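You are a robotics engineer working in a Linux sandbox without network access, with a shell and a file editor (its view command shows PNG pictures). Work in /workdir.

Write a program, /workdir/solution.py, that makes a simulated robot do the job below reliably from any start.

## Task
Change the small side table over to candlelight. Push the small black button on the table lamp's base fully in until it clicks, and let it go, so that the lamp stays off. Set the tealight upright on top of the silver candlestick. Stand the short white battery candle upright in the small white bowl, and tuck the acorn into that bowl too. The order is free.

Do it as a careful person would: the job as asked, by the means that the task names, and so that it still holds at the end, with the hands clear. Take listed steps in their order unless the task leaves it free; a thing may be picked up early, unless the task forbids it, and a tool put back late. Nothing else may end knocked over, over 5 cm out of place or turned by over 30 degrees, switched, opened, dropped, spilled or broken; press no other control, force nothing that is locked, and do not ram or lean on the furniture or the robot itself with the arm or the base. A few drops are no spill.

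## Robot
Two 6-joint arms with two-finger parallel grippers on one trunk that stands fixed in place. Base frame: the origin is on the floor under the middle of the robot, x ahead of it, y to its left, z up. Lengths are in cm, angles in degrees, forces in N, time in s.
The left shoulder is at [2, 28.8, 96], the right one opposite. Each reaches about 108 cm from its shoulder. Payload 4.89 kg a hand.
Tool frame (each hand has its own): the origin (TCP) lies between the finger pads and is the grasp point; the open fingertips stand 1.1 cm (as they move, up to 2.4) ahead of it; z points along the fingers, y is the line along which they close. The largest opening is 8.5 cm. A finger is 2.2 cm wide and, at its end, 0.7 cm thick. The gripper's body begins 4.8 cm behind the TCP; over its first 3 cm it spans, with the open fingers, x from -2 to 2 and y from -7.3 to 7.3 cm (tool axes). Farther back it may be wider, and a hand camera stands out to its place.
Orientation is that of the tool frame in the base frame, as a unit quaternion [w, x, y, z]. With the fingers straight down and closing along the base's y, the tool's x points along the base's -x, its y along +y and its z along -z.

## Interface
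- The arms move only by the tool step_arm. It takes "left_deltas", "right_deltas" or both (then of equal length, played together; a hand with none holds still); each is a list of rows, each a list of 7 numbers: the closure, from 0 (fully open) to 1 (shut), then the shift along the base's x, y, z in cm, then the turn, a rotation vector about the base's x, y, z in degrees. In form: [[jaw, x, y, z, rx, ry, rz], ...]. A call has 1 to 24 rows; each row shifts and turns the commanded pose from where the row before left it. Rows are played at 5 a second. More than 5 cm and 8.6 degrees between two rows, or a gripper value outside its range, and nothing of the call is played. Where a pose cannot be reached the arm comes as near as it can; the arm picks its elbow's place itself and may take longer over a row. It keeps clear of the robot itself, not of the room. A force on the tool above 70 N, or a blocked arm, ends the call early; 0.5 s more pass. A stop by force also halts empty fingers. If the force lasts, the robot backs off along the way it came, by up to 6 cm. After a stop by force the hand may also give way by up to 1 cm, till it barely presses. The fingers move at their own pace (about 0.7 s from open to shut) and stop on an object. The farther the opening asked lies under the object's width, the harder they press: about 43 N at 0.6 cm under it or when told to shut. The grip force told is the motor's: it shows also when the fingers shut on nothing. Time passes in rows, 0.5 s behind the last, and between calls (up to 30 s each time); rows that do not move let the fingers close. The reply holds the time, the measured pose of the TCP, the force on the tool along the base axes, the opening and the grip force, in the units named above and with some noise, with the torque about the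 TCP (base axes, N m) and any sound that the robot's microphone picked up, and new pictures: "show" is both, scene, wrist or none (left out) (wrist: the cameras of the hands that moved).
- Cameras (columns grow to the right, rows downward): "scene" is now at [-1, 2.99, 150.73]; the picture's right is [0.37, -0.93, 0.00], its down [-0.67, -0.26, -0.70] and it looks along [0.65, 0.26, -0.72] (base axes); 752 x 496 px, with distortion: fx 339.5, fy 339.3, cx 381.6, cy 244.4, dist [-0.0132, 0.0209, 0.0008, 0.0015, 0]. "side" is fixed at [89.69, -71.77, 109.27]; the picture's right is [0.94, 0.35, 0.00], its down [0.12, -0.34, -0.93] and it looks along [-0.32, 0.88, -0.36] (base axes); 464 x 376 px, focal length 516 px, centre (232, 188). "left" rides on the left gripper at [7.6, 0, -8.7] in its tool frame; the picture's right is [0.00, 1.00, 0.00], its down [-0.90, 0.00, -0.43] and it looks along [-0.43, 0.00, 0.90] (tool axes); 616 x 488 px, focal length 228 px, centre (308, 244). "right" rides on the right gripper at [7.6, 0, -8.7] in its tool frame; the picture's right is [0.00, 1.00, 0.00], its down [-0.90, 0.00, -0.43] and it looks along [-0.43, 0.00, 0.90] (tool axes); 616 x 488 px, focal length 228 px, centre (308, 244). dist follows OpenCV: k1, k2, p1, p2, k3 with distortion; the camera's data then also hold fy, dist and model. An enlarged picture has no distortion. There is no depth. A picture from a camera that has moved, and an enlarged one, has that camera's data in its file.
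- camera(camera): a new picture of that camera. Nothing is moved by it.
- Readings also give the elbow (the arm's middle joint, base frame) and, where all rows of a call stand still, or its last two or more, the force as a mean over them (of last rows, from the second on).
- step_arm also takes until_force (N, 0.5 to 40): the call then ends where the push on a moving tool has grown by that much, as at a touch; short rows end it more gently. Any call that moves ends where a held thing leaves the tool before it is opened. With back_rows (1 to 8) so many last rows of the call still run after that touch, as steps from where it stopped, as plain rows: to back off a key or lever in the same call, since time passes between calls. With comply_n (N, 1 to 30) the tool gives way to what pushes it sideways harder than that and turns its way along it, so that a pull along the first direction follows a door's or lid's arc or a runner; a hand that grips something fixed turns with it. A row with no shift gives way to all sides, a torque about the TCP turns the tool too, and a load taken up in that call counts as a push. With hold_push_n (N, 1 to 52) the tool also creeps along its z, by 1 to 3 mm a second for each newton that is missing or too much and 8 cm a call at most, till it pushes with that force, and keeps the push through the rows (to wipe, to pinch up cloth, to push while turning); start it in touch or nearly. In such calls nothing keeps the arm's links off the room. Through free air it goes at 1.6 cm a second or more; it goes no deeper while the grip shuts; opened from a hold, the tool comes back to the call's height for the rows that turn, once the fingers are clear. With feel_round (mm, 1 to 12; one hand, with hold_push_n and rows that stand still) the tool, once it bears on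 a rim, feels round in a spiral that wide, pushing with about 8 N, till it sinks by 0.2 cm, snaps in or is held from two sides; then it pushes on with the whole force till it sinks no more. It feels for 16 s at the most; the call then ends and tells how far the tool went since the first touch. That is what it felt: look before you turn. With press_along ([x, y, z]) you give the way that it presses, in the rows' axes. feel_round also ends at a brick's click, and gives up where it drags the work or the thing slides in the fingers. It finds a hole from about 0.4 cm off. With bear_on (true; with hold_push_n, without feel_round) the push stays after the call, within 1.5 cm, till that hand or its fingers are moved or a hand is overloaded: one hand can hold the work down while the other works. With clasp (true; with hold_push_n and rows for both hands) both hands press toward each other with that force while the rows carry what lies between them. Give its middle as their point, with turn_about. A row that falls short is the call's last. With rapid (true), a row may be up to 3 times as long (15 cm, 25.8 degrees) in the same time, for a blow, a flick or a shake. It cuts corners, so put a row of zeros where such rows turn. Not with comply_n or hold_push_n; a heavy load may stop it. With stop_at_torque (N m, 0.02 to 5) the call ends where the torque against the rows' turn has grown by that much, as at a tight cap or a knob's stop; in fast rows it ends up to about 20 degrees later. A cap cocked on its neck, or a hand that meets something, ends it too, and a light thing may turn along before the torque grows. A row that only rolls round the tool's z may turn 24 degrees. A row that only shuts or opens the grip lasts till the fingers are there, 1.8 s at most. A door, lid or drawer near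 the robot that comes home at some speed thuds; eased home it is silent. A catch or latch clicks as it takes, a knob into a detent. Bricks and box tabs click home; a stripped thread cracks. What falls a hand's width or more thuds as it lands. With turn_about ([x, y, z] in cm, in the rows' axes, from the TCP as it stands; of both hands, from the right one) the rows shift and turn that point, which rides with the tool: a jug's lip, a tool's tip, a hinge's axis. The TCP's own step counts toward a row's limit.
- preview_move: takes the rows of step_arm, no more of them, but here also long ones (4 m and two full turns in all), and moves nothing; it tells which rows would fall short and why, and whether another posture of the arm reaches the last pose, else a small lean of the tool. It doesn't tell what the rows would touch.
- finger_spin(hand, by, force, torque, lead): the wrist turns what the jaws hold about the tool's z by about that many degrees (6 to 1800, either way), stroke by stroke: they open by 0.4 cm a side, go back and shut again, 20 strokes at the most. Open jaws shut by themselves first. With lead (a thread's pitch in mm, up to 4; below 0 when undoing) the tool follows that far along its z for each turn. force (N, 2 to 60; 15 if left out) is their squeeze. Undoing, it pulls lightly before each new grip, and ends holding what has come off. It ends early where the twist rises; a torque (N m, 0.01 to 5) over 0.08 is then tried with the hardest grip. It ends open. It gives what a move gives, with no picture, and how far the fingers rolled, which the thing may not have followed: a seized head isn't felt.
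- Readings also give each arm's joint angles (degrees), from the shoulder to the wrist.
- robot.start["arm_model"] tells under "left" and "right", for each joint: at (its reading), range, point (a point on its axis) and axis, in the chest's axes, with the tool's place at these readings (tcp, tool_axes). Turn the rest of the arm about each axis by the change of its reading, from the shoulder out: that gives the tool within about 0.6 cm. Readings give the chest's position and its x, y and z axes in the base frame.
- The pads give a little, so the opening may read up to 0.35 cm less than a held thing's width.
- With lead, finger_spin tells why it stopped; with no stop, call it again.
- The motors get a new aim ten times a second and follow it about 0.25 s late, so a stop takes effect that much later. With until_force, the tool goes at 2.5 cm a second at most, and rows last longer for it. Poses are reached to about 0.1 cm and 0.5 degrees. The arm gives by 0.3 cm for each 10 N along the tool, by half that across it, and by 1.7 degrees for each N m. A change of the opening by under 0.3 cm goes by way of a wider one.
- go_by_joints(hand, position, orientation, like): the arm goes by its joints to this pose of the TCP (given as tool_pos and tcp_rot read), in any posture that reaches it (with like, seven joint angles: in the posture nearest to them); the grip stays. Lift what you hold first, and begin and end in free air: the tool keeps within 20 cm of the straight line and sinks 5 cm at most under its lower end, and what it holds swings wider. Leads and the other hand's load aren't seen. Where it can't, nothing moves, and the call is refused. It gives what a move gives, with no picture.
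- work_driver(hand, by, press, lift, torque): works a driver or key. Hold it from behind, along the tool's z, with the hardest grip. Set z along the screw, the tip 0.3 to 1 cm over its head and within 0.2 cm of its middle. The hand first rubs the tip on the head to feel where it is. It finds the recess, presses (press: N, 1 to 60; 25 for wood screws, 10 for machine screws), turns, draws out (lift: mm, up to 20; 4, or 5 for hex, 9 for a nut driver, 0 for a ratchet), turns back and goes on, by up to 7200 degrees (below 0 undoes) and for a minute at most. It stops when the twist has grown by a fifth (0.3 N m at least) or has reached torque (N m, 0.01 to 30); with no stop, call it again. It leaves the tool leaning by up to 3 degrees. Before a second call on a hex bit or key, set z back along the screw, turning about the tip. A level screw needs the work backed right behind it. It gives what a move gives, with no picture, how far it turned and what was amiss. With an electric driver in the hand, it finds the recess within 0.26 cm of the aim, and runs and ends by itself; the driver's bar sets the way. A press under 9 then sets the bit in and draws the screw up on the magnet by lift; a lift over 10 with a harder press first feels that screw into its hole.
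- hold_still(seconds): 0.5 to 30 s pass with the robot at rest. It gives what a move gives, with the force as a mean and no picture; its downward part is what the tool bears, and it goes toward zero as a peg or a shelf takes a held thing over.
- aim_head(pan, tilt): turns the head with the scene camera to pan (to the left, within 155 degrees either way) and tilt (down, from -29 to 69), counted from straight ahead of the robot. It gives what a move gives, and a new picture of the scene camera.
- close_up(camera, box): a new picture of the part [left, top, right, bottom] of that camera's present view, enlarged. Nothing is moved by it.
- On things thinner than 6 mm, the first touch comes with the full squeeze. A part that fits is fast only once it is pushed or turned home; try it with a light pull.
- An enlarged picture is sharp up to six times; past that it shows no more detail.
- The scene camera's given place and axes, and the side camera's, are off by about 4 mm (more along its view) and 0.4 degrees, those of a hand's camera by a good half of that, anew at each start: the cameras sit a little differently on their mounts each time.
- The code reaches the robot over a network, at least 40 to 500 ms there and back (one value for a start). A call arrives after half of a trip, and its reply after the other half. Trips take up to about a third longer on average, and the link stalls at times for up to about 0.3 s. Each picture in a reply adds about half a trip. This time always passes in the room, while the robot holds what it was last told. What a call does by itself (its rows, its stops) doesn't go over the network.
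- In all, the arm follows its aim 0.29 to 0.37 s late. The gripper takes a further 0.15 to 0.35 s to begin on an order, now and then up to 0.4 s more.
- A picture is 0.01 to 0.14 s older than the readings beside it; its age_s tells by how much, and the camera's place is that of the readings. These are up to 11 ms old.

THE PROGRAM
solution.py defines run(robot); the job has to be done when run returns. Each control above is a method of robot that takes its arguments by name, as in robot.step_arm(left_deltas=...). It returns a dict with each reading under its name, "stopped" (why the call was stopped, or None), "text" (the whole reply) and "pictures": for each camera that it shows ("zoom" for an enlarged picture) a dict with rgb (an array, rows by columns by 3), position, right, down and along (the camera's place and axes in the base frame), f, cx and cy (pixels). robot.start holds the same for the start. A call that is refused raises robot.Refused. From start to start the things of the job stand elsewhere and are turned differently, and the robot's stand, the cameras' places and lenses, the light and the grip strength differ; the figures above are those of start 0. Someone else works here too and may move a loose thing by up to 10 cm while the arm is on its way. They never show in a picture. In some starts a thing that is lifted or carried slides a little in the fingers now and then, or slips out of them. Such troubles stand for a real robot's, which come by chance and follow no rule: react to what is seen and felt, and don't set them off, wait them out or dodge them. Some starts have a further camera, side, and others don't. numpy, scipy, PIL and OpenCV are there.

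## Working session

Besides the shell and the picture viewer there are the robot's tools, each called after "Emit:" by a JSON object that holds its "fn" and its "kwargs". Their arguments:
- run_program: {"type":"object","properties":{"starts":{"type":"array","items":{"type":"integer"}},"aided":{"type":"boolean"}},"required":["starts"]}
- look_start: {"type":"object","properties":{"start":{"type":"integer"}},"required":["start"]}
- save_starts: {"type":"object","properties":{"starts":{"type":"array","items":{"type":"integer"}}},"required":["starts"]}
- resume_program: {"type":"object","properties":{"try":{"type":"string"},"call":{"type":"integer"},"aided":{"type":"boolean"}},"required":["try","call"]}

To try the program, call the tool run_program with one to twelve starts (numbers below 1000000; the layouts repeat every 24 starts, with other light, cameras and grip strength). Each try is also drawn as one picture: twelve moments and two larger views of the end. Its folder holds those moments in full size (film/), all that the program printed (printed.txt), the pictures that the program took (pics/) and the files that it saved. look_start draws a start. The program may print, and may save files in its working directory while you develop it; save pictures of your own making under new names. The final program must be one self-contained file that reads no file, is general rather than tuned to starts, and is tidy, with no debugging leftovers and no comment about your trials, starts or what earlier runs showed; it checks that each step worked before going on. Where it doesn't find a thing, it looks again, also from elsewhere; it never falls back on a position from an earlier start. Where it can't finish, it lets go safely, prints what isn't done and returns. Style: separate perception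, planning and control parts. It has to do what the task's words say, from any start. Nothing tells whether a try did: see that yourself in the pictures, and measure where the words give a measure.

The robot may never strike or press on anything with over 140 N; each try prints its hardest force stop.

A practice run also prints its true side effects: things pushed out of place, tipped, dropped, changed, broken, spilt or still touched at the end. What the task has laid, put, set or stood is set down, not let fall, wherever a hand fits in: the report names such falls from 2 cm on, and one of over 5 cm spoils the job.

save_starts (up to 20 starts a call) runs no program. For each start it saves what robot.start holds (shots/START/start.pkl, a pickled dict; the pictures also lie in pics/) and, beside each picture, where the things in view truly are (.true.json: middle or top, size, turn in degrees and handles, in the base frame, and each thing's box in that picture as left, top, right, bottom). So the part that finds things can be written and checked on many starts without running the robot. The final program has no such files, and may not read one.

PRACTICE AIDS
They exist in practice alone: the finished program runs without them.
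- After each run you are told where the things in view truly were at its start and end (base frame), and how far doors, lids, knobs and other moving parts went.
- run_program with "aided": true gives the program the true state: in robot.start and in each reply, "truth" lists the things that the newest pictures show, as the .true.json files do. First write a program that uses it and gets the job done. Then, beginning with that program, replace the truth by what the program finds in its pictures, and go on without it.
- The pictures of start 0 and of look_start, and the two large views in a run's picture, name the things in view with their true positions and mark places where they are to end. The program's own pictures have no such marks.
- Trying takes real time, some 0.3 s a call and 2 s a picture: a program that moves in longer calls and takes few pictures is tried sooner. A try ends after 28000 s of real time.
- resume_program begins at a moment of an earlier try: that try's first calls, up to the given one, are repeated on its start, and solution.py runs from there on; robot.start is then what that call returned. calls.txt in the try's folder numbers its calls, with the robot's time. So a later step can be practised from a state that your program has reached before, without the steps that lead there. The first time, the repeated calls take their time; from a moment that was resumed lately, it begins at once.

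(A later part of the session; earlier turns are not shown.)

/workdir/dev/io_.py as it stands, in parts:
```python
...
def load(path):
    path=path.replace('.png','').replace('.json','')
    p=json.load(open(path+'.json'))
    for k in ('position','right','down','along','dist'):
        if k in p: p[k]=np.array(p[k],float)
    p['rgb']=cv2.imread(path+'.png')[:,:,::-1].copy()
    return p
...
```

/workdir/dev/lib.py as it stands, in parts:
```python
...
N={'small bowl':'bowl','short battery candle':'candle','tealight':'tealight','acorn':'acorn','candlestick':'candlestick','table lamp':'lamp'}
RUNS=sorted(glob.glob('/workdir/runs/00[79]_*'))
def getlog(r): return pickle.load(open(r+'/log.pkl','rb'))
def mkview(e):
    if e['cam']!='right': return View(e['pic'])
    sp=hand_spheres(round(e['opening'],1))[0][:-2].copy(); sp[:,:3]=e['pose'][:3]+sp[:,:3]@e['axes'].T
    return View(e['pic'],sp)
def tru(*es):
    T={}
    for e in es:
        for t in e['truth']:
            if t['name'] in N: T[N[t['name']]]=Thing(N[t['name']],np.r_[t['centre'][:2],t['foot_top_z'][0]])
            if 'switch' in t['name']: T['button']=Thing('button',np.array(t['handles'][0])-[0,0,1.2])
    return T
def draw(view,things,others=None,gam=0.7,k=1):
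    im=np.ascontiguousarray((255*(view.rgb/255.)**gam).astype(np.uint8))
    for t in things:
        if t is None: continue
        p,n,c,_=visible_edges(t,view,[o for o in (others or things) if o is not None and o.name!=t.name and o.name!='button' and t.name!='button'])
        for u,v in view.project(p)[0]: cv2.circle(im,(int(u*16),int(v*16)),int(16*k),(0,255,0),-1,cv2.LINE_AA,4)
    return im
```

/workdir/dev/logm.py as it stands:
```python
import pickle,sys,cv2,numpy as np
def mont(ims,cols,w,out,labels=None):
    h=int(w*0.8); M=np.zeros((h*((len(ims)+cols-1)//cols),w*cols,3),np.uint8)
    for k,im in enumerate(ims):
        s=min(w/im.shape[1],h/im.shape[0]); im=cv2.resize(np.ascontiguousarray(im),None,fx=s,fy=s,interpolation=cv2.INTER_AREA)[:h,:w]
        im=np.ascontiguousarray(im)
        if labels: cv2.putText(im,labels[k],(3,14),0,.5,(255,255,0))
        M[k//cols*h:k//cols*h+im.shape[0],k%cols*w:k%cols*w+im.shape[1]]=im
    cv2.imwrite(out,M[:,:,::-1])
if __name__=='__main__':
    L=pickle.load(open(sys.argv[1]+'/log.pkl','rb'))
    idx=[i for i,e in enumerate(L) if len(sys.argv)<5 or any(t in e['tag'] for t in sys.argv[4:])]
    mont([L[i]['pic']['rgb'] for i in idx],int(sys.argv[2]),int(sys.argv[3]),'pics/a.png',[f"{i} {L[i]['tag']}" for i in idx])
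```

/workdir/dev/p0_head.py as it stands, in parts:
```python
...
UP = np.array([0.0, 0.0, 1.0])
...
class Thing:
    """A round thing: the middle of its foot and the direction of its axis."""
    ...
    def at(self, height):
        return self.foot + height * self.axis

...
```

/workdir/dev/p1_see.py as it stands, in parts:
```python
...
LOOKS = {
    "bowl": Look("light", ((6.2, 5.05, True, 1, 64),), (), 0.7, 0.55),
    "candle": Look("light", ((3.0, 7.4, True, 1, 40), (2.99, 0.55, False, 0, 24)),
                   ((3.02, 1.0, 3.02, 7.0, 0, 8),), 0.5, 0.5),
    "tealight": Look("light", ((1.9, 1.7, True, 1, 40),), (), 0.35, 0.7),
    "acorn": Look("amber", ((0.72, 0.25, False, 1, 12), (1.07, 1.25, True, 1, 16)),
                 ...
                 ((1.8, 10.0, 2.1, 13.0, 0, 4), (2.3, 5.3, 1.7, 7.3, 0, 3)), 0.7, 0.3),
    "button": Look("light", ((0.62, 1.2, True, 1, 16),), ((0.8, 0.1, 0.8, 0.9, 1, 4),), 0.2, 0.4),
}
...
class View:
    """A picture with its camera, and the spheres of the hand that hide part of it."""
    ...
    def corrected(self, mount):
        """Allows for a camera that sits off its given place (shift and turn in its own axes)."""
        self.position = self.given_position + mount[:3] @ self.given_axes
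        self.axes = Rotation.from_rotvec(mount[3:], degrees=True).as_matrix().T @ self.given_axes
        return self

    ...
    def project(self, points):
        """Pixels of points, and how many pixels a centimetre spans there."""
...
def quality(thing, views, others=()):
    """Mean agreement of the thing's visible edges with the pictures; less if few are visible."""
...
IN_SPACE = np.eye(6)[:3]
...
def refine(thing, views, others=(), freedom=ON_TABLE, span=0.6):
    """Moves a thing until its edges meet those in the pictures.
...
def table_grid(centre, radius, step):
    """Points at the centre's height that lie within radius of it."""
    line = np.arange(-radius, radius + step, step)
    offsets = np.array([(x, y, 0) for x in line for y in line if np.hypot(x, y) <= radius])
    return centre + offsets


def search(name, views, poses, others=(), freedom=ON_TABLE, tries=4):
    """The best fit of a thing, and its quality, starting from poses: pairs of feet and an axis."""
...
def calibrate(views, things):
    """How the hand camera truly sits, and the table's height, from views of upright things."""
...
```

View /workdir/pics/a.png

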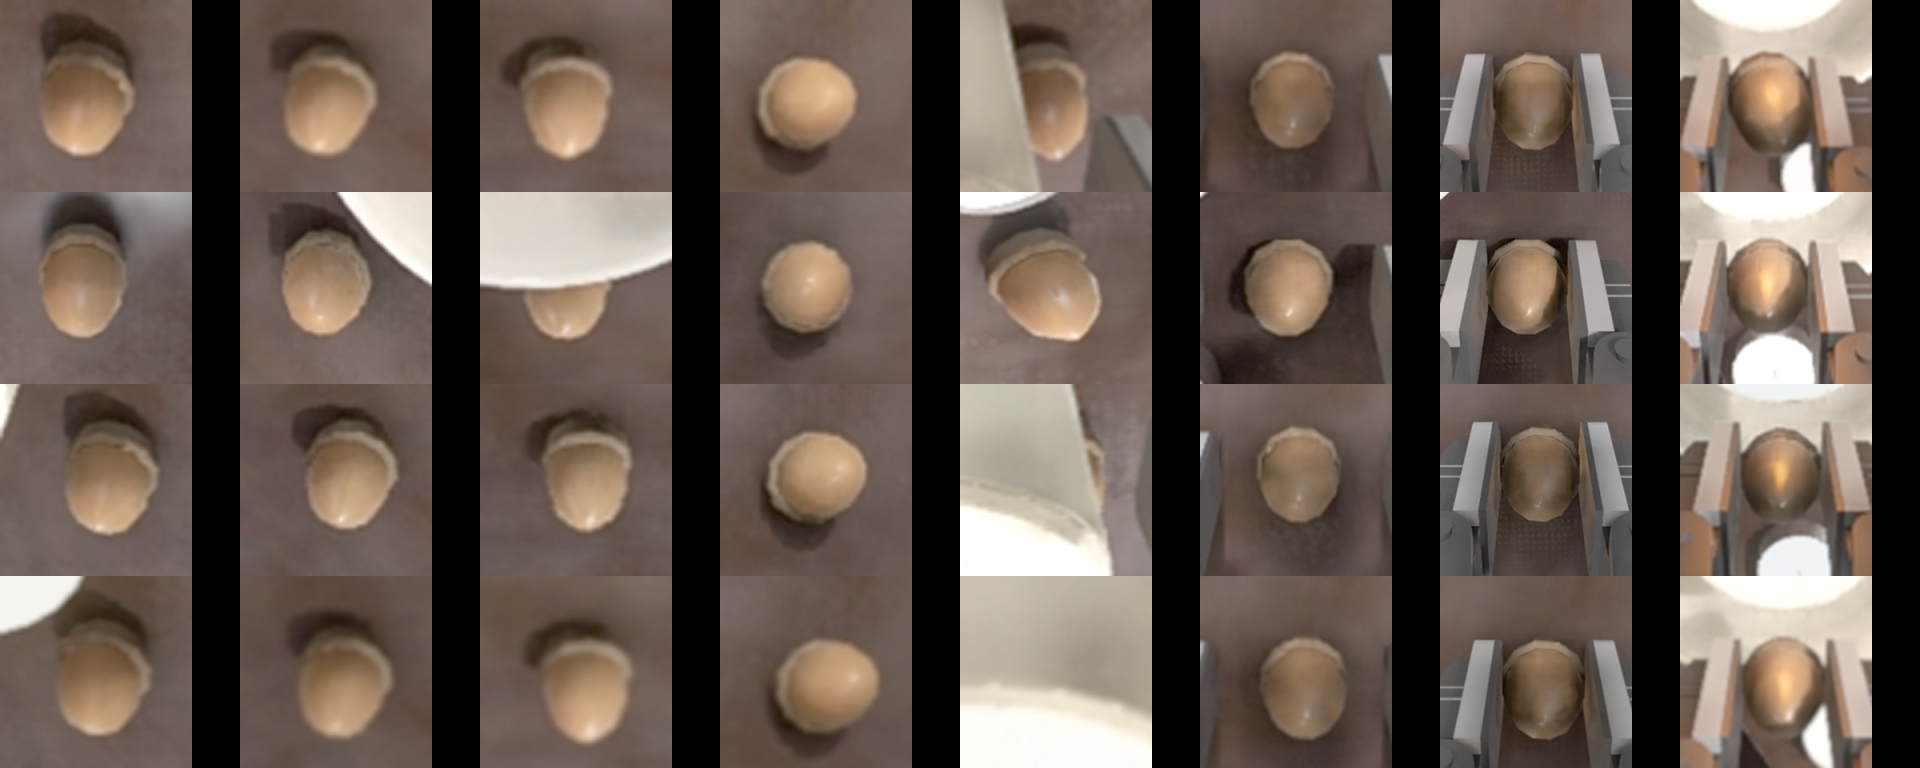

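```bash
cd /workdir/dev; cat > t4.py <<'EOF'
from lib import *
import json
ims=[]
for r in RUNS:
    L=getlog(r); T=tru(*L[:6]); v=mkview(L[0]); z=mkview(L[1]); t0=time.time()
    b,q=search('bowl',[v],[(table_grid(np.array([70,0,l*1.]),45,1.0),UP) for l in range(42,86,6)],freedom=IN_SPACE,tries=8)
    t1=time.time()
    b2=refine(b,[z],freedom=IN_SPACE,span=0.8); q2=quality(b2,[z])
    s=f'{r[-8:]} bowl {b.foot-T["bowl"].foot} q{q:.2f} {b2.foot-T["bowl"].foot} q{q2:.2f} {t1-t0:.1f}s'
    F=[b2]
    for n in ('lamp','candlestick','candle','tealight','acorn'):
        th,q=search(n,[z],[(table_grid(b2.foot,35,LOOKS[n].step),UP)],F); F.append(th)
        s+=f' {n[:7]} {np.linalg.norm(th.foot[:2]-T[n].foot[:2]):.1f} q{q:.2f}'
    print(s,f'{time.time()-t1:.1f}s'); ims.append(draw(z,F))
mont(ims,4,480,'/workdir/pics/a.png')
for i in range(0,40):
    S=pickle.load(open(f'../shots/{i}/start.pkl','rb')); v=View(S['pictures']['scene'])
    J=json.load(open(f'../shots/{i}/pics/000_scene.true.json'))
    J=J if isinstance(J,list) else [x for x in J.values() if isinstance(x,list)][0]
    tb=[t for t in J if t['name']=='small bowl']
    b,q=search('bowl',[v],[(table_grid(np.array([70,0,l*1.]),45,1.0),UP) for l in range(42,86,6)],freedom=IN_SPACE,tries=8)
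    print(i,b.foot,round(q,2),tb[0]['centre'] if tb else None,end=' | ' if i%2==0 else '\n')
EOF
time python3 t4.py 2>&1 | grep -v Warn
```

```text
7_start2 bowl [-1.99  0.53  1.83] q0.95 [-0.34  0.52 -0.18] q0.98 3.4s lamp 0.6 q0.74 candles 0.6 q0.82 candle 0.8 q0.90 tealigh 0.7 q0.97 acorn 0.8 q0.78 4.5s
7_start6 bowl [-0.4   0.17  1.6 ] q0.97 [0.45 0.14 0.53] q0.98 2.6s lamp 0.7 q0.81 candles 0.4 q0.86 candle 0.5 q0.89 tealigh 0.5 q0.96 acorn 1.2 q0.67 4.4s
_start10 bowl [-2.11 -1.05  1.22] q0.98 [-0.72 -1.07 -0.62] q0.98 2.7s lamp 1.3 q0.79 candles 1.2 q0.81 candle 1.4 q0.91 tealigh 1.4 q0.97 acorn 1.3 q0.74 4.0s
_start13 bowl [-0.61  0.28  0.31] q0.89 [ 0.3   0.25 -0.9 ] q0.92 2.7s lamp 0.6 q0.75 candles 0.4 q0.77 candle 0.4 q0.89 tealigh 0.4 q0.86 acorn 0.5 q0.80 4.1s
_start17 bowl [-0.31 -0.03  0.01] q0.95 [ 0.28 -0.06 -0.67] q0.98 2.7s lamp 0.4 q0.78 candles 0.3 q0.86 candle 0.3 q0.90 tealigh 0.3 q0.97 acorn 0.4 q0.76 4.2s
_start21 bowl [-1.06 -0.04  0.45] q0.90 [-0.17 -0.04 -0.63] q0.93 2.9s lamp 0.1 q0.76 candles 0.1 q0.86 candle 0.3 q0.86 tealigh 0.2 q0.79 acorn 0.2 q0.81 4.5s
_start23 bowl [-0.23 -0.78  0.03] q0.96 [ 0.32 -0.79 -0.65] q0.98 2.6s lamp 0.9 q0.70 candles 0.8 q0.84 candle 0.9 q0.91 tealigh 0.9 q0.97 acorn 0.8 q0.84 4.3s
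_start24 bowl [-1.2  -0.11  0.73] q0.98 [-0.18 -0.13 -0.53] q0.98 2.7s lamp 0.1 q0.71 candles 0.2 q0.84 candle 0.3 q0.91 tealigh 0.2 q0.97 acorn 0.1 q0.76 4.1s
9_start3 bowl [ 1.71 -0.52 -5.  ] q0.95 [-0.99 -0.64 -0.88] q0.98 2.6s lamp 1.1 q0.73 candles 1.1 q0.83 candle 1.4 q0.88 tealigh 1.3 q0.96 acorn 1.3 q0.80 4.4s
9_start5 bowl [-2.53 -0.48  2.52] q0.93 [-0.83 -0.56  0.52] q0.96 2.8s lamp 1.0 q0.76 candles 1.1 q0.76 candle 1.1 q0.75 tealigh 1.0 q0.94 acorn 0.6 q0.74 4.7s
9_start8 bowl [-1.23  0.3   1.84] q0.97 [-0.3   0.29  0.65] q0.98 2.9s lamp 0.3 q0.79 candles 0.4 q0.82 candle 0.5 q0.88 tealigh 0.4 q0.97 acorn 0.4 q0.74 5.2s
9_start9 bowl [-2.49  0.3   3.14] q0.93 [-0.44  0.28  0.37] q0.98 2.9s lamp 0.4 q0.81 candles 0.5 q0.79 candle 0.7 q0.92 tealigh 0.6 q0.97 acorn 0.7 q0.83 4.4s
0 [62.97 -2.2  63.21] 0.98 [65.0, -2.0, 63.5] | 1 [64.29 -1.9  60.92] 0.93 [65.0, -2.0, 63.5]
2 [63.33 -1.39 62.26] 0.96 [65.0, -2.0, 63.5] | 3 [62.07 -2.46 62.42] 0.93 [65.0, -2.0, 63.5]
4 [63.52 -1.68 62.28] 0.89 [65.0, -2.0, 63.5] | 5 [62.18 -2.48 63.95] 0.92 [65.0, -2.0, 63.5]
6 [59.63 -1.66 62.46] 0.97 [60.0, -2.0, 63.5] | 7 [63.33 -1.65 64.07] 0.9 [65.0, -2.0, 63.5]
8 [58.56 -1.79 63.15] 0.97 [60.0, -2.0, 63.5] | 9 [57.79 -1.75 63.8 ] 0.95 [60.0, -2.0, 63.5]
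10 [58.18 -2.9  61.59] 0.98 [60.0, -2.0, 63.5] | 11 [58.19 -2.26 63.71] 0.97 [60.0, -2.0, 63.5]
12 [58.82 -2.35 63.67] 0.97 [60.0, -2.0, 63.5] | 13 [59.15 -1.79 61.36] 0.9 [60.0, -2.0, 63.5]
14 [63.54 -2.28 64.12] 0.9 [65.0, -2.0, 63.5] | 15 [64.23 -1.68 62.1 ] 0.97 [65.0, -2.0, 63.5]
16 [63.53 -2.11 61.99] 0.9 [65.0, -2.0, 63.5] | 17 [64.4  -2.08 61.56] 0.96 [65.0, -2.0, 63.5]
18 [64.46 -1.98 62.57] 0.88 [65.0, -2.0, 63.5] | 19 [63.55 -1.78 62.81] 0.94 [65.0, -2.0, 63.5]
20 [61.59 -2.28 64.11] 0.98 [65.0, -2.0, 63.5] | 21 [64.   -1.95 61.4 ] 0.89 [65.0, -2.0, 63.5]
22 [64.08 -2.08 62.31] 0.92 [65.0, -2.0, 63.5] | 23 [59.03 -2.84 61.44] 0.95 [60.0, -2.0, 63.5]
24 [63.88 -2.16 61.7 ] 0.98 [65.0, -2.0, 63.5] | 25 [63.6  -1.25 61.46] 0.91 [65.0, -2.0, 63.5]
26 [64.06 -2.69 62.34] 0.96 [65.0, -2.0, 63.5] | 27 [63.73 -2.66 62.05] 0.96 [65.0, -2.0, 63.5]
28 [62.77 -2.12 63.74] 0.88 [65.0, -2.0, 63.5] | 29 [62.27 -2.12 63.4 ] 0.93 [65.0, -2.0, 63.5]
30 [57.12 -1.67 63.92] 0.94 [60.0, -2.0, 63.5] | 31 [64.15 -1.58 63.12] 0.89 [65.0, -2.0, 63.5]
32 [59.82 -1.88 62.47] 0.97 [60.0, -2.0, 63.5] | 33 [58.55 -1.24 62.33] 0.96 [60.0, -2.0, 63.5]
34 [59.   -2.52 60.95] 0.98 [60.0, -2.0, 63.5] | 35 [58.67 -1.44 62.87] 0.98 [60.0, -2.0, 63.5]
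36 [58.27 -2.42 63.2 ] 0.97 [60.0, -2.0, 63.5] | 37 [59.51 -1.6  61.24] 0.88 [60.0, -2.0, 63.5]
38 [64.14 -2.06 62.8 ] 0.9 [65.0, -2.0, 63.5] | 39 [64.68 -1.93 60.9 ] 0.98 [65.0, -2.0, 63.5]
real	3m26.326s
user	3m13.169s
sys	0m15.430s
```

View /workdir/pics/a.png

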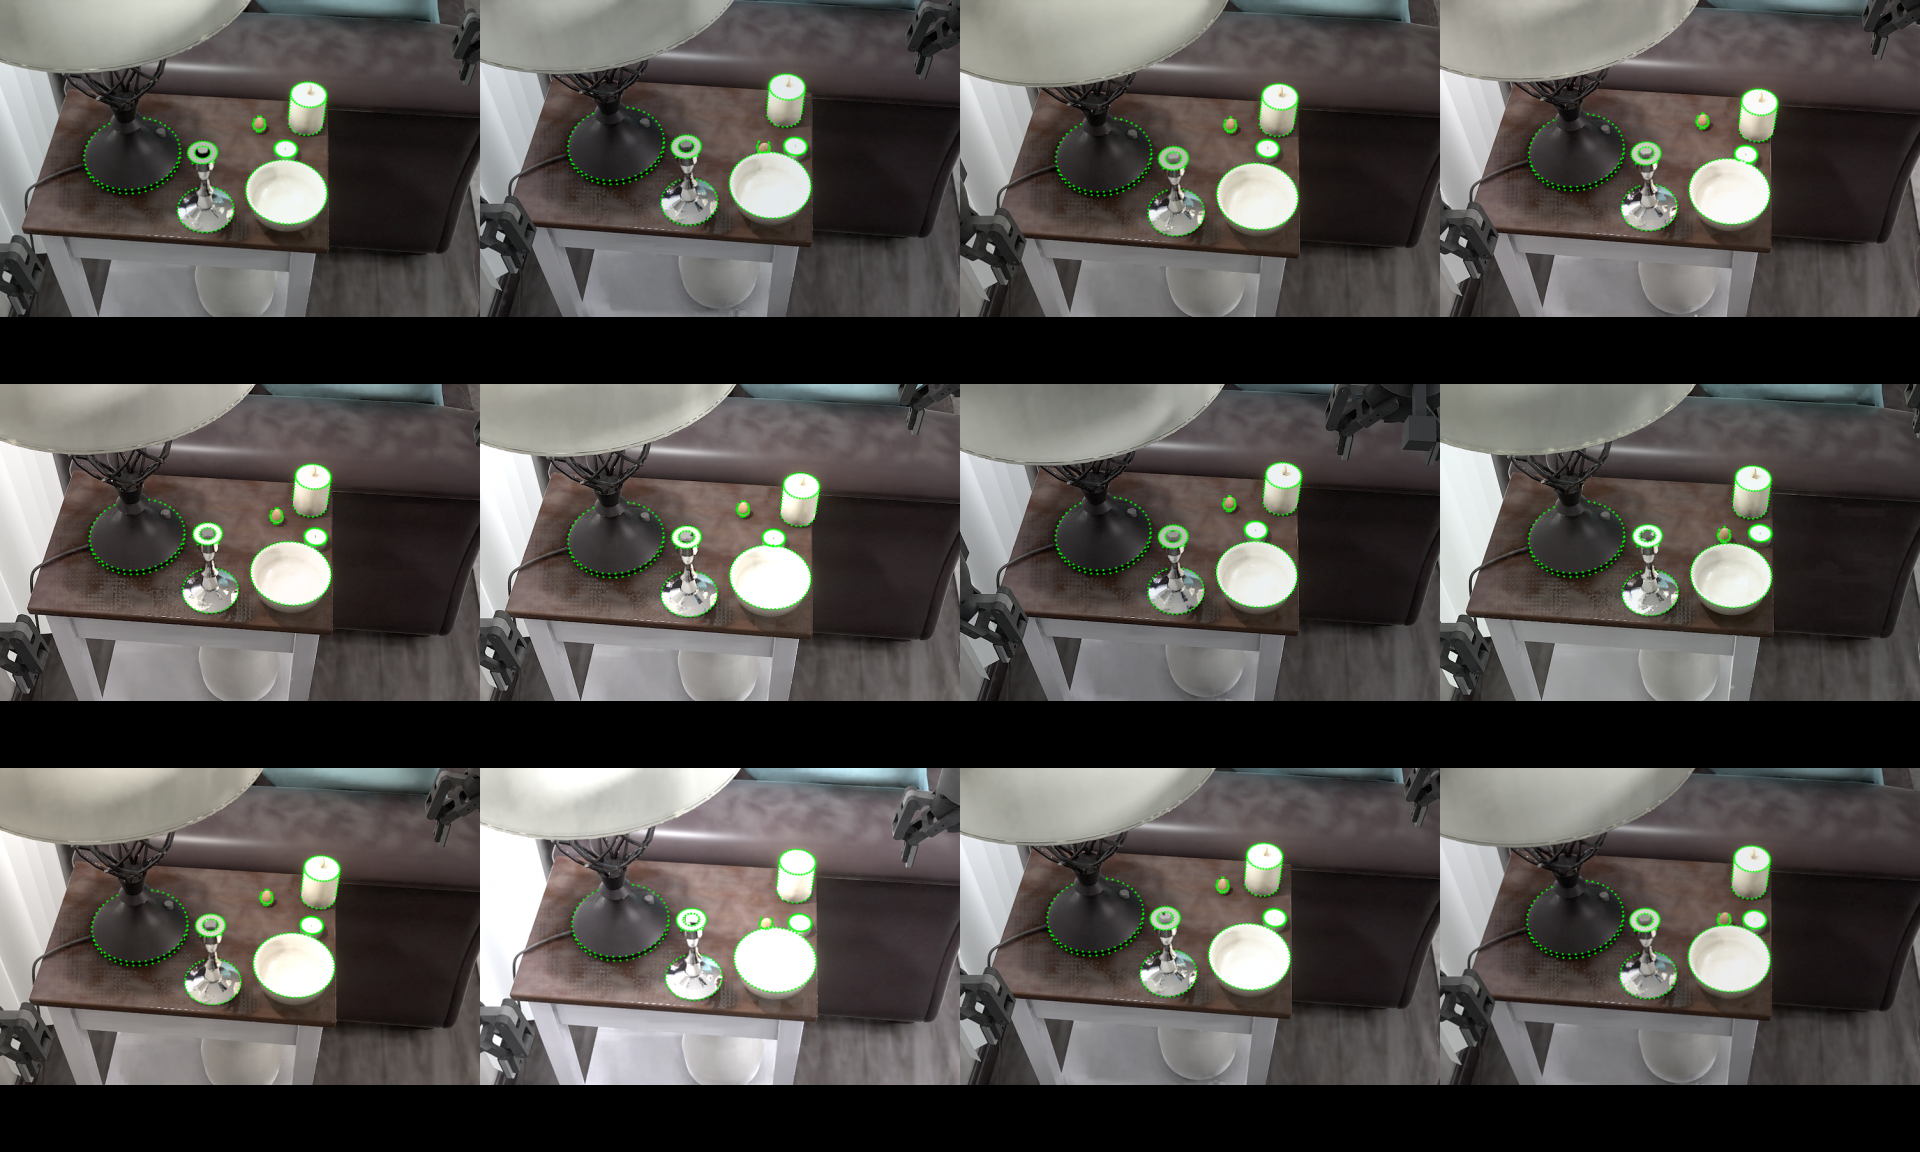

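```bash
cd /workdir/dev; cat > cal.py <<'EOF'
from lib import *
M={}
for r in RUNS:
    L=getlog(r); T=tru(*L[:6]); V=[mkview(e) for e in L if e['tag']=='survey']
    M[r]=calibrate(V,[T[n] for n in ('bowl','candle','tealight','candlestick')])[0]
pickle.dump(M,open('mounts.pkl','wb'))
EOF
python3 cal.py 2>&1 | grep -v Warn
cat > t5.py <<'EOF'
from lib import *
M=pickle.load(open('mounts.pkl','rb')); ims=[]
def crop(v,th,rad,gam=0.45):
    im=draw(v,[th],gam=gam,k=.6)
    px,sc=v.project(th.at(.6)[None]); r=int(rad*sc[0])
    return cv2.resize(cv2.getRectSubPix(np.ascontiguousarray(im),(2*r,2*r),tuple(map(float,px[0]))),(240,240),interpolation=cv2.INTER_CUBIC)
for r in RUNS:
    L=getlog(r); T=tru(*L[:6]); V=[mkview(e).corrected(M[r]) for e in L if e['tag']=='survey']
    B=[mkview(e).corrected(M[r]) for e in L if e['tag'].startswith('button')]
    lamp=T['lamp']; t0=time.time()
    feet=table_grid(lamp.foot+[0,0,2.7],7,0.2); feet=feet[np.linalg.norm(feet[:,:2]-lamp.foot[:2],axis=1)>3.5]
    s=r[-8:]
    z=mkview(L[1]); 
    for nm,vs in (('svy',V),('head',[z]),('far',B[:1]),('near',B[1:]),('all',B+V)):
        b,q=search('button',vs,[(feet,UP)],freedom=ON_TABLE if nm!='all' else IN_SPACE)
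        s+=f' {nm} {b.foot-T["button"].foot} q{q:.2f}'
    print(s,f'{time.time()-t0:.0f}s')
    if len(ims)<32: ims+= [crop(v,T['button'],2.5) for v in V+B]+[crop(z,T['button'],2.5),crop(B[1],b,2.5)]
mont(ims,8,240,'/workdir/pics/a.png')
EOF
python3 t5.py 2>&1 | grep -v Warn
```

```text
7_start2 svy [ 0.12  0.04 -0.  ] q0.59 head [-0.7   0.47 -0.  ] q0.77 far [ 0.06  0.18 -0.  ] q0.68 near [ 0.09  0.2  -0.  ] q0.85 all [ 0.1  -0.02  0.08] q0.65 1s
7_start6 svy [ 0.09  0.14 -0.  ] q0.70 head [ 0.97  0.21 -0.  ] q0.79 far [ 0.08  0.21 -0.  ] q0.76 near [ 0.07  0.2  -0.  ] q0.77 all [0.08 0.04 0.09] q0.73 1s
_start10 svy [-0.09  0.17 -0.  ] q0.63 head [-1.34 -1.35 -0.  ] q0.79 far [-0.05  0.21 -0.  ] q0.73 near [-0.05  0.24 -0.  ] q0.81 all [-0.06  0.18  0.01] q0.68 1s
_start13 svy [ 0.11  0.04 -0.  ] q0.72 head [-0.42  0.04 -0.  ] q0.77 far [-0.01  0.13 -0.  ] q0.75 near [ 0.   0.1 -0. ] q0.81 all [ 0.03 -0.1   0.1 ] q0.75 1s
_start17 svy [ 0.01 -0.02 -0.  ] q0.68 head [-0.34 -0.12 -0.  ] q0.79 far [-0.    0.06 -0.  ] q0.66 near [-0.03  0.11 -0.  ] q0.78 all [-0.   -0.1   0.08] q0.69 1s
_start21 svy [ 0.06  0.07 -0.  ] q0.68 head [-0.7  -0.16 -0.  ] q0.67 far [ 0.06  0.1  -0.  ] q0.69 near [ 0.06  0.13 -0.  ] q0.79 all [0.06 0.05 0.02] q0.71 1s
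_start23 svy [-0.09 -0.02 -0.  ] q0.66 head [-0.29 -0.97 -0.  ] q0.79 far [-0.05  0.09 -0.  ] q0.72 near [-0.06  0.04 -0.  ] q0.82 all [-0.07 -0.01  0.02] q0.69 1s
_start24 svy [ 0.05  0.08 -0.  ] q0.64 head [-0.77 -0.2  -0.  ] q0.81 far [-0.05  0.17 -0.  ] q0.78 near [-0.08  0.32 -0.  ] q0.76 all [-0.03 -0.21  0.19] q0.69 1s
9_start3 svy [ 0.06 -0.09 -0.  ] q0.65 head [-1.89 -0.88 -0.  ] q0.69 far [-0.02  0.07 -0.  ] q0.79 near [-0.04  0.05 -0.  ] q0.79 all [ 0.   -0.19  0.1 ] q0.69 1s
9_start5 svy [ 0.01 -0.04 -0.  ] q0.71 head [-0.56 -0.66 -0.  ] q0.75 far [-0.09  0.15 -0.  ] q0.74 near [-0.07  0.11 -0.  ] q0.79 all [-0.03 -0.21  0.15] q0.72 1s
9_start8 svy [ 0.1   0.02 -0.  ] q0.66 head [ 0.3   0.32 -0.  ] q0.83 far [ 0.08  0.09 -0.  ] q0.73 near [ 0.07  0.13 -0.  ] q0.73 all [ 0.08 -0.05  0.07] q0.69 1s
9_start9 svy [-0.1   0.16 -0.  ] q0.70 head [-0.33  0.23 -0.  ] q0.73 far [-0.    0.14 -0.  ] q0.75 near [ 0.01  0.17 -0.  ] q0.71 all [-0.04  0.24 -0.05] q0.70 1s
```

View /workdir/pics/a.png

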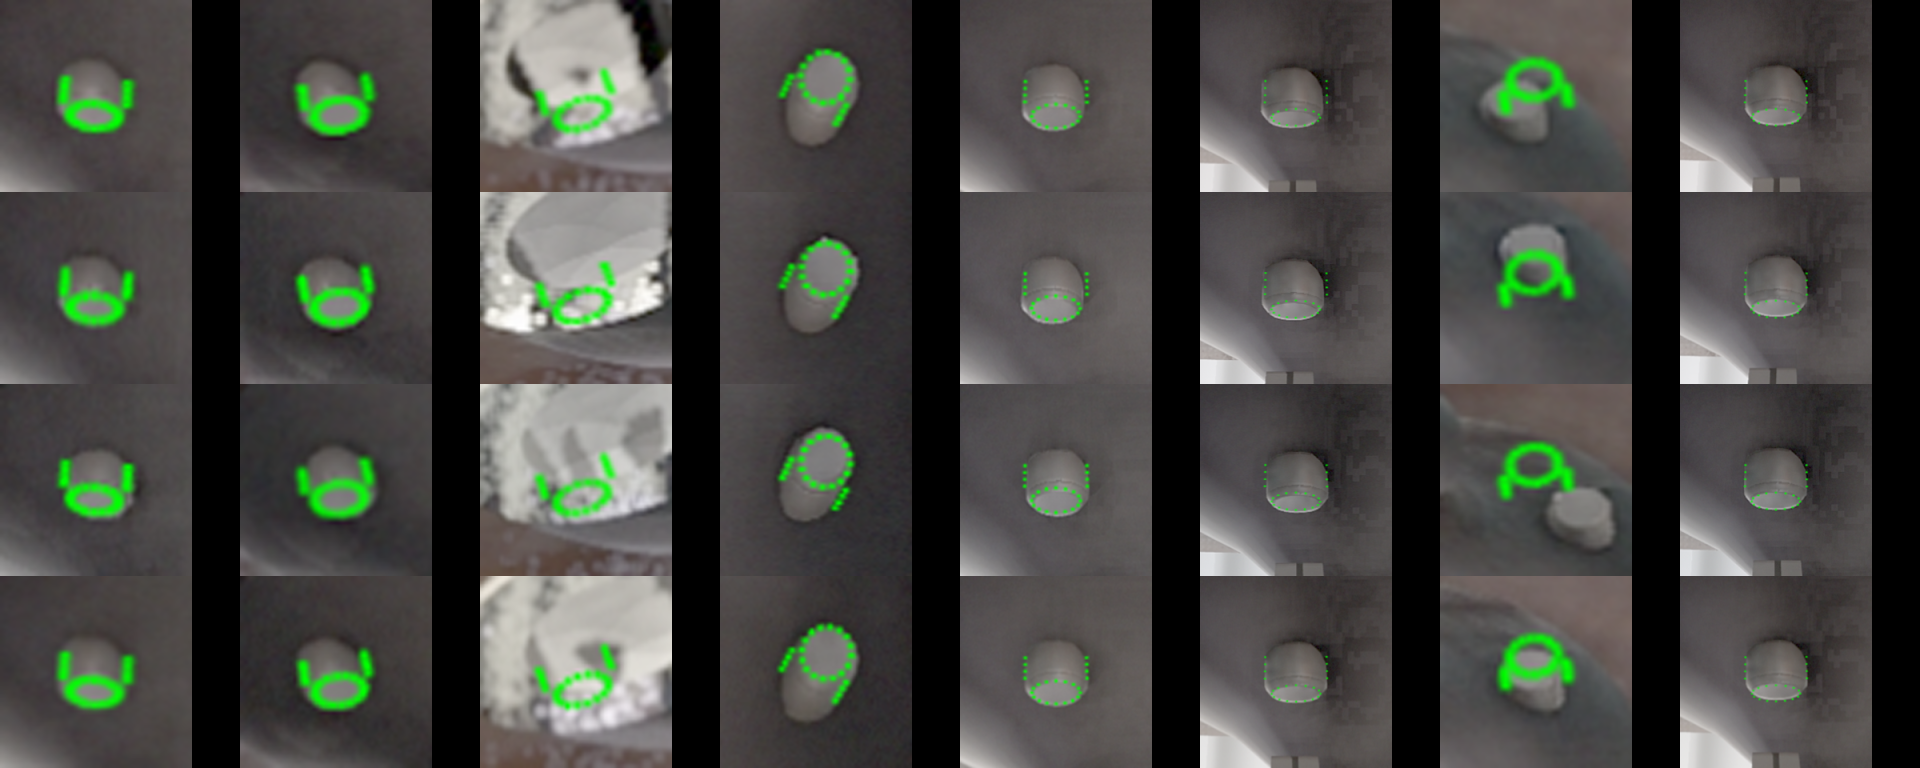

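```bash
cd /workdir/dev; sed -i 's/((0.62, 1.2, True, 1, 16),)/((0.67, 1.2, True, 1, 16),)/' p1_see.py
cat > t6.py <<'EOF'
from lib import *
M=pickle.load(open('mounts.pkl','rb')); ims=[]
rng=np.random.default_rng(0)
res={}
for r in RUNS:
    L=getlog(r)
    for i,e in enumerate(L):
        w=e['tag'].split()
        if len(w)<2 or w[0]=='button': continue
        k,n=w; T=tru(*L[:i+1]); T.pop('button',0); v=mkview(e).corrected(M[r])
        tt=[t for t in e['truth'] if N.get(t['name'])==n]
        if not tt: res.setdefault((n,k),[]).append('-'); continue
        o=[x for x in T.values() if x.name!=n]; mid=np.array(tt[0]['centre'])
        if k in('above','at'):
            th,q=search(n,[v],[(table_grid(np.r_[mid[:2]+[1,1],61],13,LOOKS[n].step),UP)],o)
        else:
            R=e['axes']; st=Thing(n,T[n].foot+[0,0,0.4])
            fr=np.array([np.r_[R[:,0],0,0,0],np.r_[R[:,1],0,0,0],np.r_[R[:,2],0,0,0],np.r_[0,0,0,R[:,1]]]) if n=='candle' else IN_SPACE if k=='done' else np.array([np.r_[R[:,0],0,0,0],np.r_[R[:,2],0,0,0]])
            th=refine(st,[v],o,fr,0.8); q=quality(th,[v],o)
        d=th.at(th.height/2)-mid
        res.setdefault((n,k),[]).append(f'{np.linalg.norm(d[:2]):.2f}/{d[2]:+.1f} t{th.tilt:.0f}/{tt[0]["tilt"]} q{q:.2f}' if k not in('above','at') else f'{np.linalg.norm(d[:2]):.2f} q{q:.2f}')
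        if r==RUNS[3] and k!='above': ims.append(draw(v,[th],list(T.values())))
for k,v in res.items(): print(k,' | '.join(v))
mont(ims,5,400,'/workdir/pics/a.png')
EOF
python3 t6.py 2>&1 | grep -v Warn
```

```text
('candle', 'above') 0.12 q0.96 | 0.15 q0.96 | 0.09 q0.96 | 0.08 q0.97 | 0.03 q0.93 | 0.03 q0.96 | 0.06 q0.92 | 0.04 q0.96 | 0.10 q0.96 | 0.07 q0.96 | 0.15 q0.95 | 0.13 q0.96 | 0.04 q0.96 | 0.06 q0.96
('candle', 'at') 0.17 q0.89 | 0.13 q0.92 | 0.07 q0.92 | 0.04 q0.93 | 0.01 q0.90 | 0.08 q0.93 | 0.09 q0.94 | 0.18 q0.85 | 0.04 q0.91 | 0.10 q0.91 | 0.06 q0.93 | 0.01 q0.93
('candle', 'held') 0.29/+0.0 t2/0 q0.91 | 0.22/+0.1 t2/0 q0.91 | 0.18/+0.1 t2/0 q0.91 | 0.11/-0.1 t2/0 q0.91 | 0.09/+0.1 t2/0 q0.93 | 0.17/+0.1 t2/0 q0.88 | 0.17/-0.1 t2/0 q0.93 | 0.18/+0.2 t2/0 q0.91 | 0.11/+0.0 t2/0 q0.93 | 0.20/-0.2 t2/0 q0.91 | 0.18/+0.0 t2/0 q0.88 | 0.14/+0.0 t2/0 q0.92
('candle', 'over') 0.17/-0.1 t0/0 q0.81 | 0.15/-0.0 t1/0 q0.76 | 0.07/-0.0 t1/0 q0.79 | 0.12/-0.1 t1/0 q0.81 | 0.11/+0.0 t0/0 q0.76 | 0.10/+0.1 t0/0 q0.80 | 0.10/-0.1 t0/0 q0.81 | 0.15/+0.1 t0/1 q0.69 | 0.09/-0.1 t1/0 q0.80 | 0.15/-0.1 t1/0 q0.80 | 0.15/-0.0 t0/0 q0.78 | 0.00/+0.1 t0/1 q0.80
('candle', 'low') 0.19/-0.0 t0/0 q0.74 | 0.14/+0.0 t1/0 q0.72 | 0.04/+0.1 t0/0 q0.72 | 0.05/-0.0 t1/0 q0.76 | 0.05/+0.0 t0/0 q0.73 | 0.11/+0.0 t0/0 q0.77 | 0.01/-0.0 t0/1 q0.76 | 0.14/+0.1 t0/0 q0.73 | 0.04/-0.0 t0/0 q0.75 | 0.14/-0.1 t0/0 q0.71 | 0.13/-0.1 t0/0 q0.74 | 0.03/+0.1 t0/0 q0.72
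('candle', 'done') 0.22/-0.1 t0/0 q0.78 | 0.19/+0.0 t0/0 q0.72 | 0.18/+0.0 t0/0 q0.75 | 0.11/-0.0 t0/0 q0.72 | 0.05/-0.0 t0/0 q0.73 | 0.15/+0.0 t0/0 q0.73 | 0.14/-0.1 t0/0 q0.74 | 0.16/+0.0 t0/0 q0.80 | 0.02/-0.1 t0/0 q0.69 | 0.14/-0.1 t0/0 q0.76 | 0.13/-0.0 t0/0 q0.72 | 0.04/-0.0 t0/0 q0.77
('acorn', 'above') 0.15 q0.89 | 0.14 q0.81 | 0.07 q0.88 | 0.08 q0.90 | 0.14 q0.85 | 0.17 q0.91 | 0.14 q0.90 | 0.07 q0.83 | 0.12 q0.88 | 0.08 q0.82 | 0.09 q0.89 | 0.12 q0.86
('acorn', 'at') 0.06 q0.84 | 0.12 q0.88 | 0.05 q0.90 | 0.05 q0.81 | 0.08 q0.91 | 0.09 q0.90 | 0.11 q0.84 | 0.09 q0.89 | 0.09 q0.86 | 0.10 q0.86 | 0.05 q0.90 | 0.06 q0.88
('acorn', 'held') 0.02/-0.1 t0/2 q0.62 | 0.32/+0.4 t0/1 q0.72 | 0.15/-0.6 t0/0 q0.86 | 0.40/-1.0 t0/0 q0.75 | 0.09/-0.1 t0/1 q0.60 | 0.42/-0.9 t0/5 q0.70 | 0.01/-0.1 t0/1 q0.87 | 0.17/-0.2 t0/2 q0.75 | 0.11/-0.2 t0/0 q0.73 | 0.37/-1.4 t0/1 q0.80 | 0.13/-0.6 t0/0 q0.86 | 0.29/+0.8 t0/8 q0.71
('acorn', 'over') 0.26/-0.1 t0/11 q0.59 | 0.13/-0.0 t0/2 q0.66 | 0.61/-1.3 t0/3 q0.79 | 0.04/-0.7 t0/2 q0.86 | 0.04/-0.8 t0/2 q0.55 | 0.17/-0.1 t0/6 q0.46 | 0.15/-0.3 t0/2 q0.80 | 0.18/+0.0 t0/3 q0.60 | 0.77/+1.7 t0/2 q0.73 | 0.16/-1.1 t0/2 q0.79 | 0.12/-0.2 t0/1 q0.84 | 0.15/+0.0 t0/10 q0.40
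('acorn', 'low') 0.03/+0.0 t0/13 q0.17 | 0.00/+0.4 t0/2 q0.03 | 0.59/+0.2 t0/2 q-0.00 | 0.51/+2.3 t0/2 q0.38 | 0.66/+0.2 t0/2 q-0.01 | 0.03/+0.5 t0/6 q0.02 | 0.58/+1.5 t0/2 q0.20 | 0.70/+1.7 t0/6 q0.08 | 0.00/+0.3 t0/2 q0.04 | 0.00/+0.3 t0/2 q0.06 | 0.72/+0.9 t0/1 q-0.00 | 0.30/+0.4 t0/9 q0.23
('acorn', 'done') 0.20/-0.0 t0/31 q0.30 | 0.14/+0.1 t0/12 q0.30 | 0.10/-0.0 t0/21 q0.30 | 0.10/+0.2 t0/19 q0.29 | 0.35/-0.0 t0/24 q0.29 | 0.08/-0.0 t0/17 q0.30 | 0.25/+0.1 t0/14 q0.30 | 0.30/+0.0 t0/20 q0.28 | 0.19/+0.0 t0/15 q0.30 | 0.18/-0.1 t0/25 q0.31 | 0.26/+0.1 t0/17 q0.30 | 0.20/-0.1 t0/22 q0.30
('tealight', 'above') 0.09 q0.97 | 0.09 q0.97 | 0.11 q0.97 | 0.04 q0.97 | 0.04 q0.97 | 0.03 q0.97 | 0.08 q0.97 | 0.13 q0.97 | 0.08 q0.97 | 0.10 q0.97 | 0.05 q0.97 | 0.07 q0.97 | 0.01 q0.97
('tealight', 'at') 0.21 q0.93 | 0.11 q0.94 | 0.15 q0.95 | 0.20 q0.78 | 0.06 q0.94 | 0.04 q0.95 | 0.11 q0.96 | 0.18 q0.78 | 0.11 q0.95 | 0.12 q0.94 | 8.59 q0.43 | 0.04 q0.94 | 0.06 q0.94
('tealight', 'held') 1.66/-0.7 t0/0 q0.93 | 1.56/-0.6 t0/0 q0.94 | 0.39/-0.1 t0/0 q0.95 | 0.33/-0.2 t0/0 q0.91 | 1.60/-0.7 t0/0 q0.95 | 1.44/-0.6 t0/1 q0.93 | 1.57/-0.7 t0/0 q0.93 | 1.55/-0.6 t0/0 q0.94 | 1.43/-0.7 t0/0 q0.94 | 1.02/-0.6 t0/0 q0.94 | 1.54/-0.7 t0/0 q0.95 | 1.38/-0.6 t0/0 q0.95
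('tealight', 'over') 1.55/-0.6 t0/1 q0.93 | 1.30/-0.5 t0/0 q0.93 | 1.08/-0.5 t0/0 q0.93 | 0.63/+0.1 t0/0 q0.76 | 1.26/-0.5 t0/0 q0.95 | 0.14/+0.0 t0/0 q0.77 | 0.46/+0.1 t0/3 q0.78 | 0.17/+0.1 t0/1 q0.82 | 0.49/+0.1 t0/2 q0.82 | 0.18/-0.2 t0/1 q0.91 | 1.08/-0.4 t0/0 q0.93 | 0.15/-0.0 t0/1 q0.73
('tealight', 'low') 1.08/-0.5 t0/1 q0.92 | 0.65/-0.3 t0/0 q0.91 | 0.93/-0.4 t0/1 q0.91 | 0.87/-0.4 t0/0 q0.94 | 0.97/-0.4 t0/0 q0.93 | 0.69/-0.2 t0/0 q0.91 | 0.55/-0.3 t0/3 q0.88 | 0.70/+0.3 t0/1 q0.66 | 0.15/-0.1 t0/1 q0.86 | 0.33/+0.1 t0/1 q0.81 | 0.04/-0.0 t0/0 q0.80 | 0.33/-0.1 t0/1 q0.74
('tealight', 'done') 0.06/+0.1 t0/0 q0.84 | 0.06/+0.2 t0/0 q0.86 | 0.07/+0.1 t0/0 q0.87 | 0.09/+0.1 t0/0 q0.87 | 0.07/+0.1 t0/0 q0.80 | 0.15/+0.2 t0/0 q0.86 | 0.15/+0.1 t0/0 q0.86 | 0.17/+0.1 t0/0 q0.76 | 0.15/+0.1 t0/0 q0.83 | 0.06/+0.0 t0/0 q0.88 | 0.04/+0.1 t0/0 q0.86 | 0.01/+0.1 t0/0 q0.93
```

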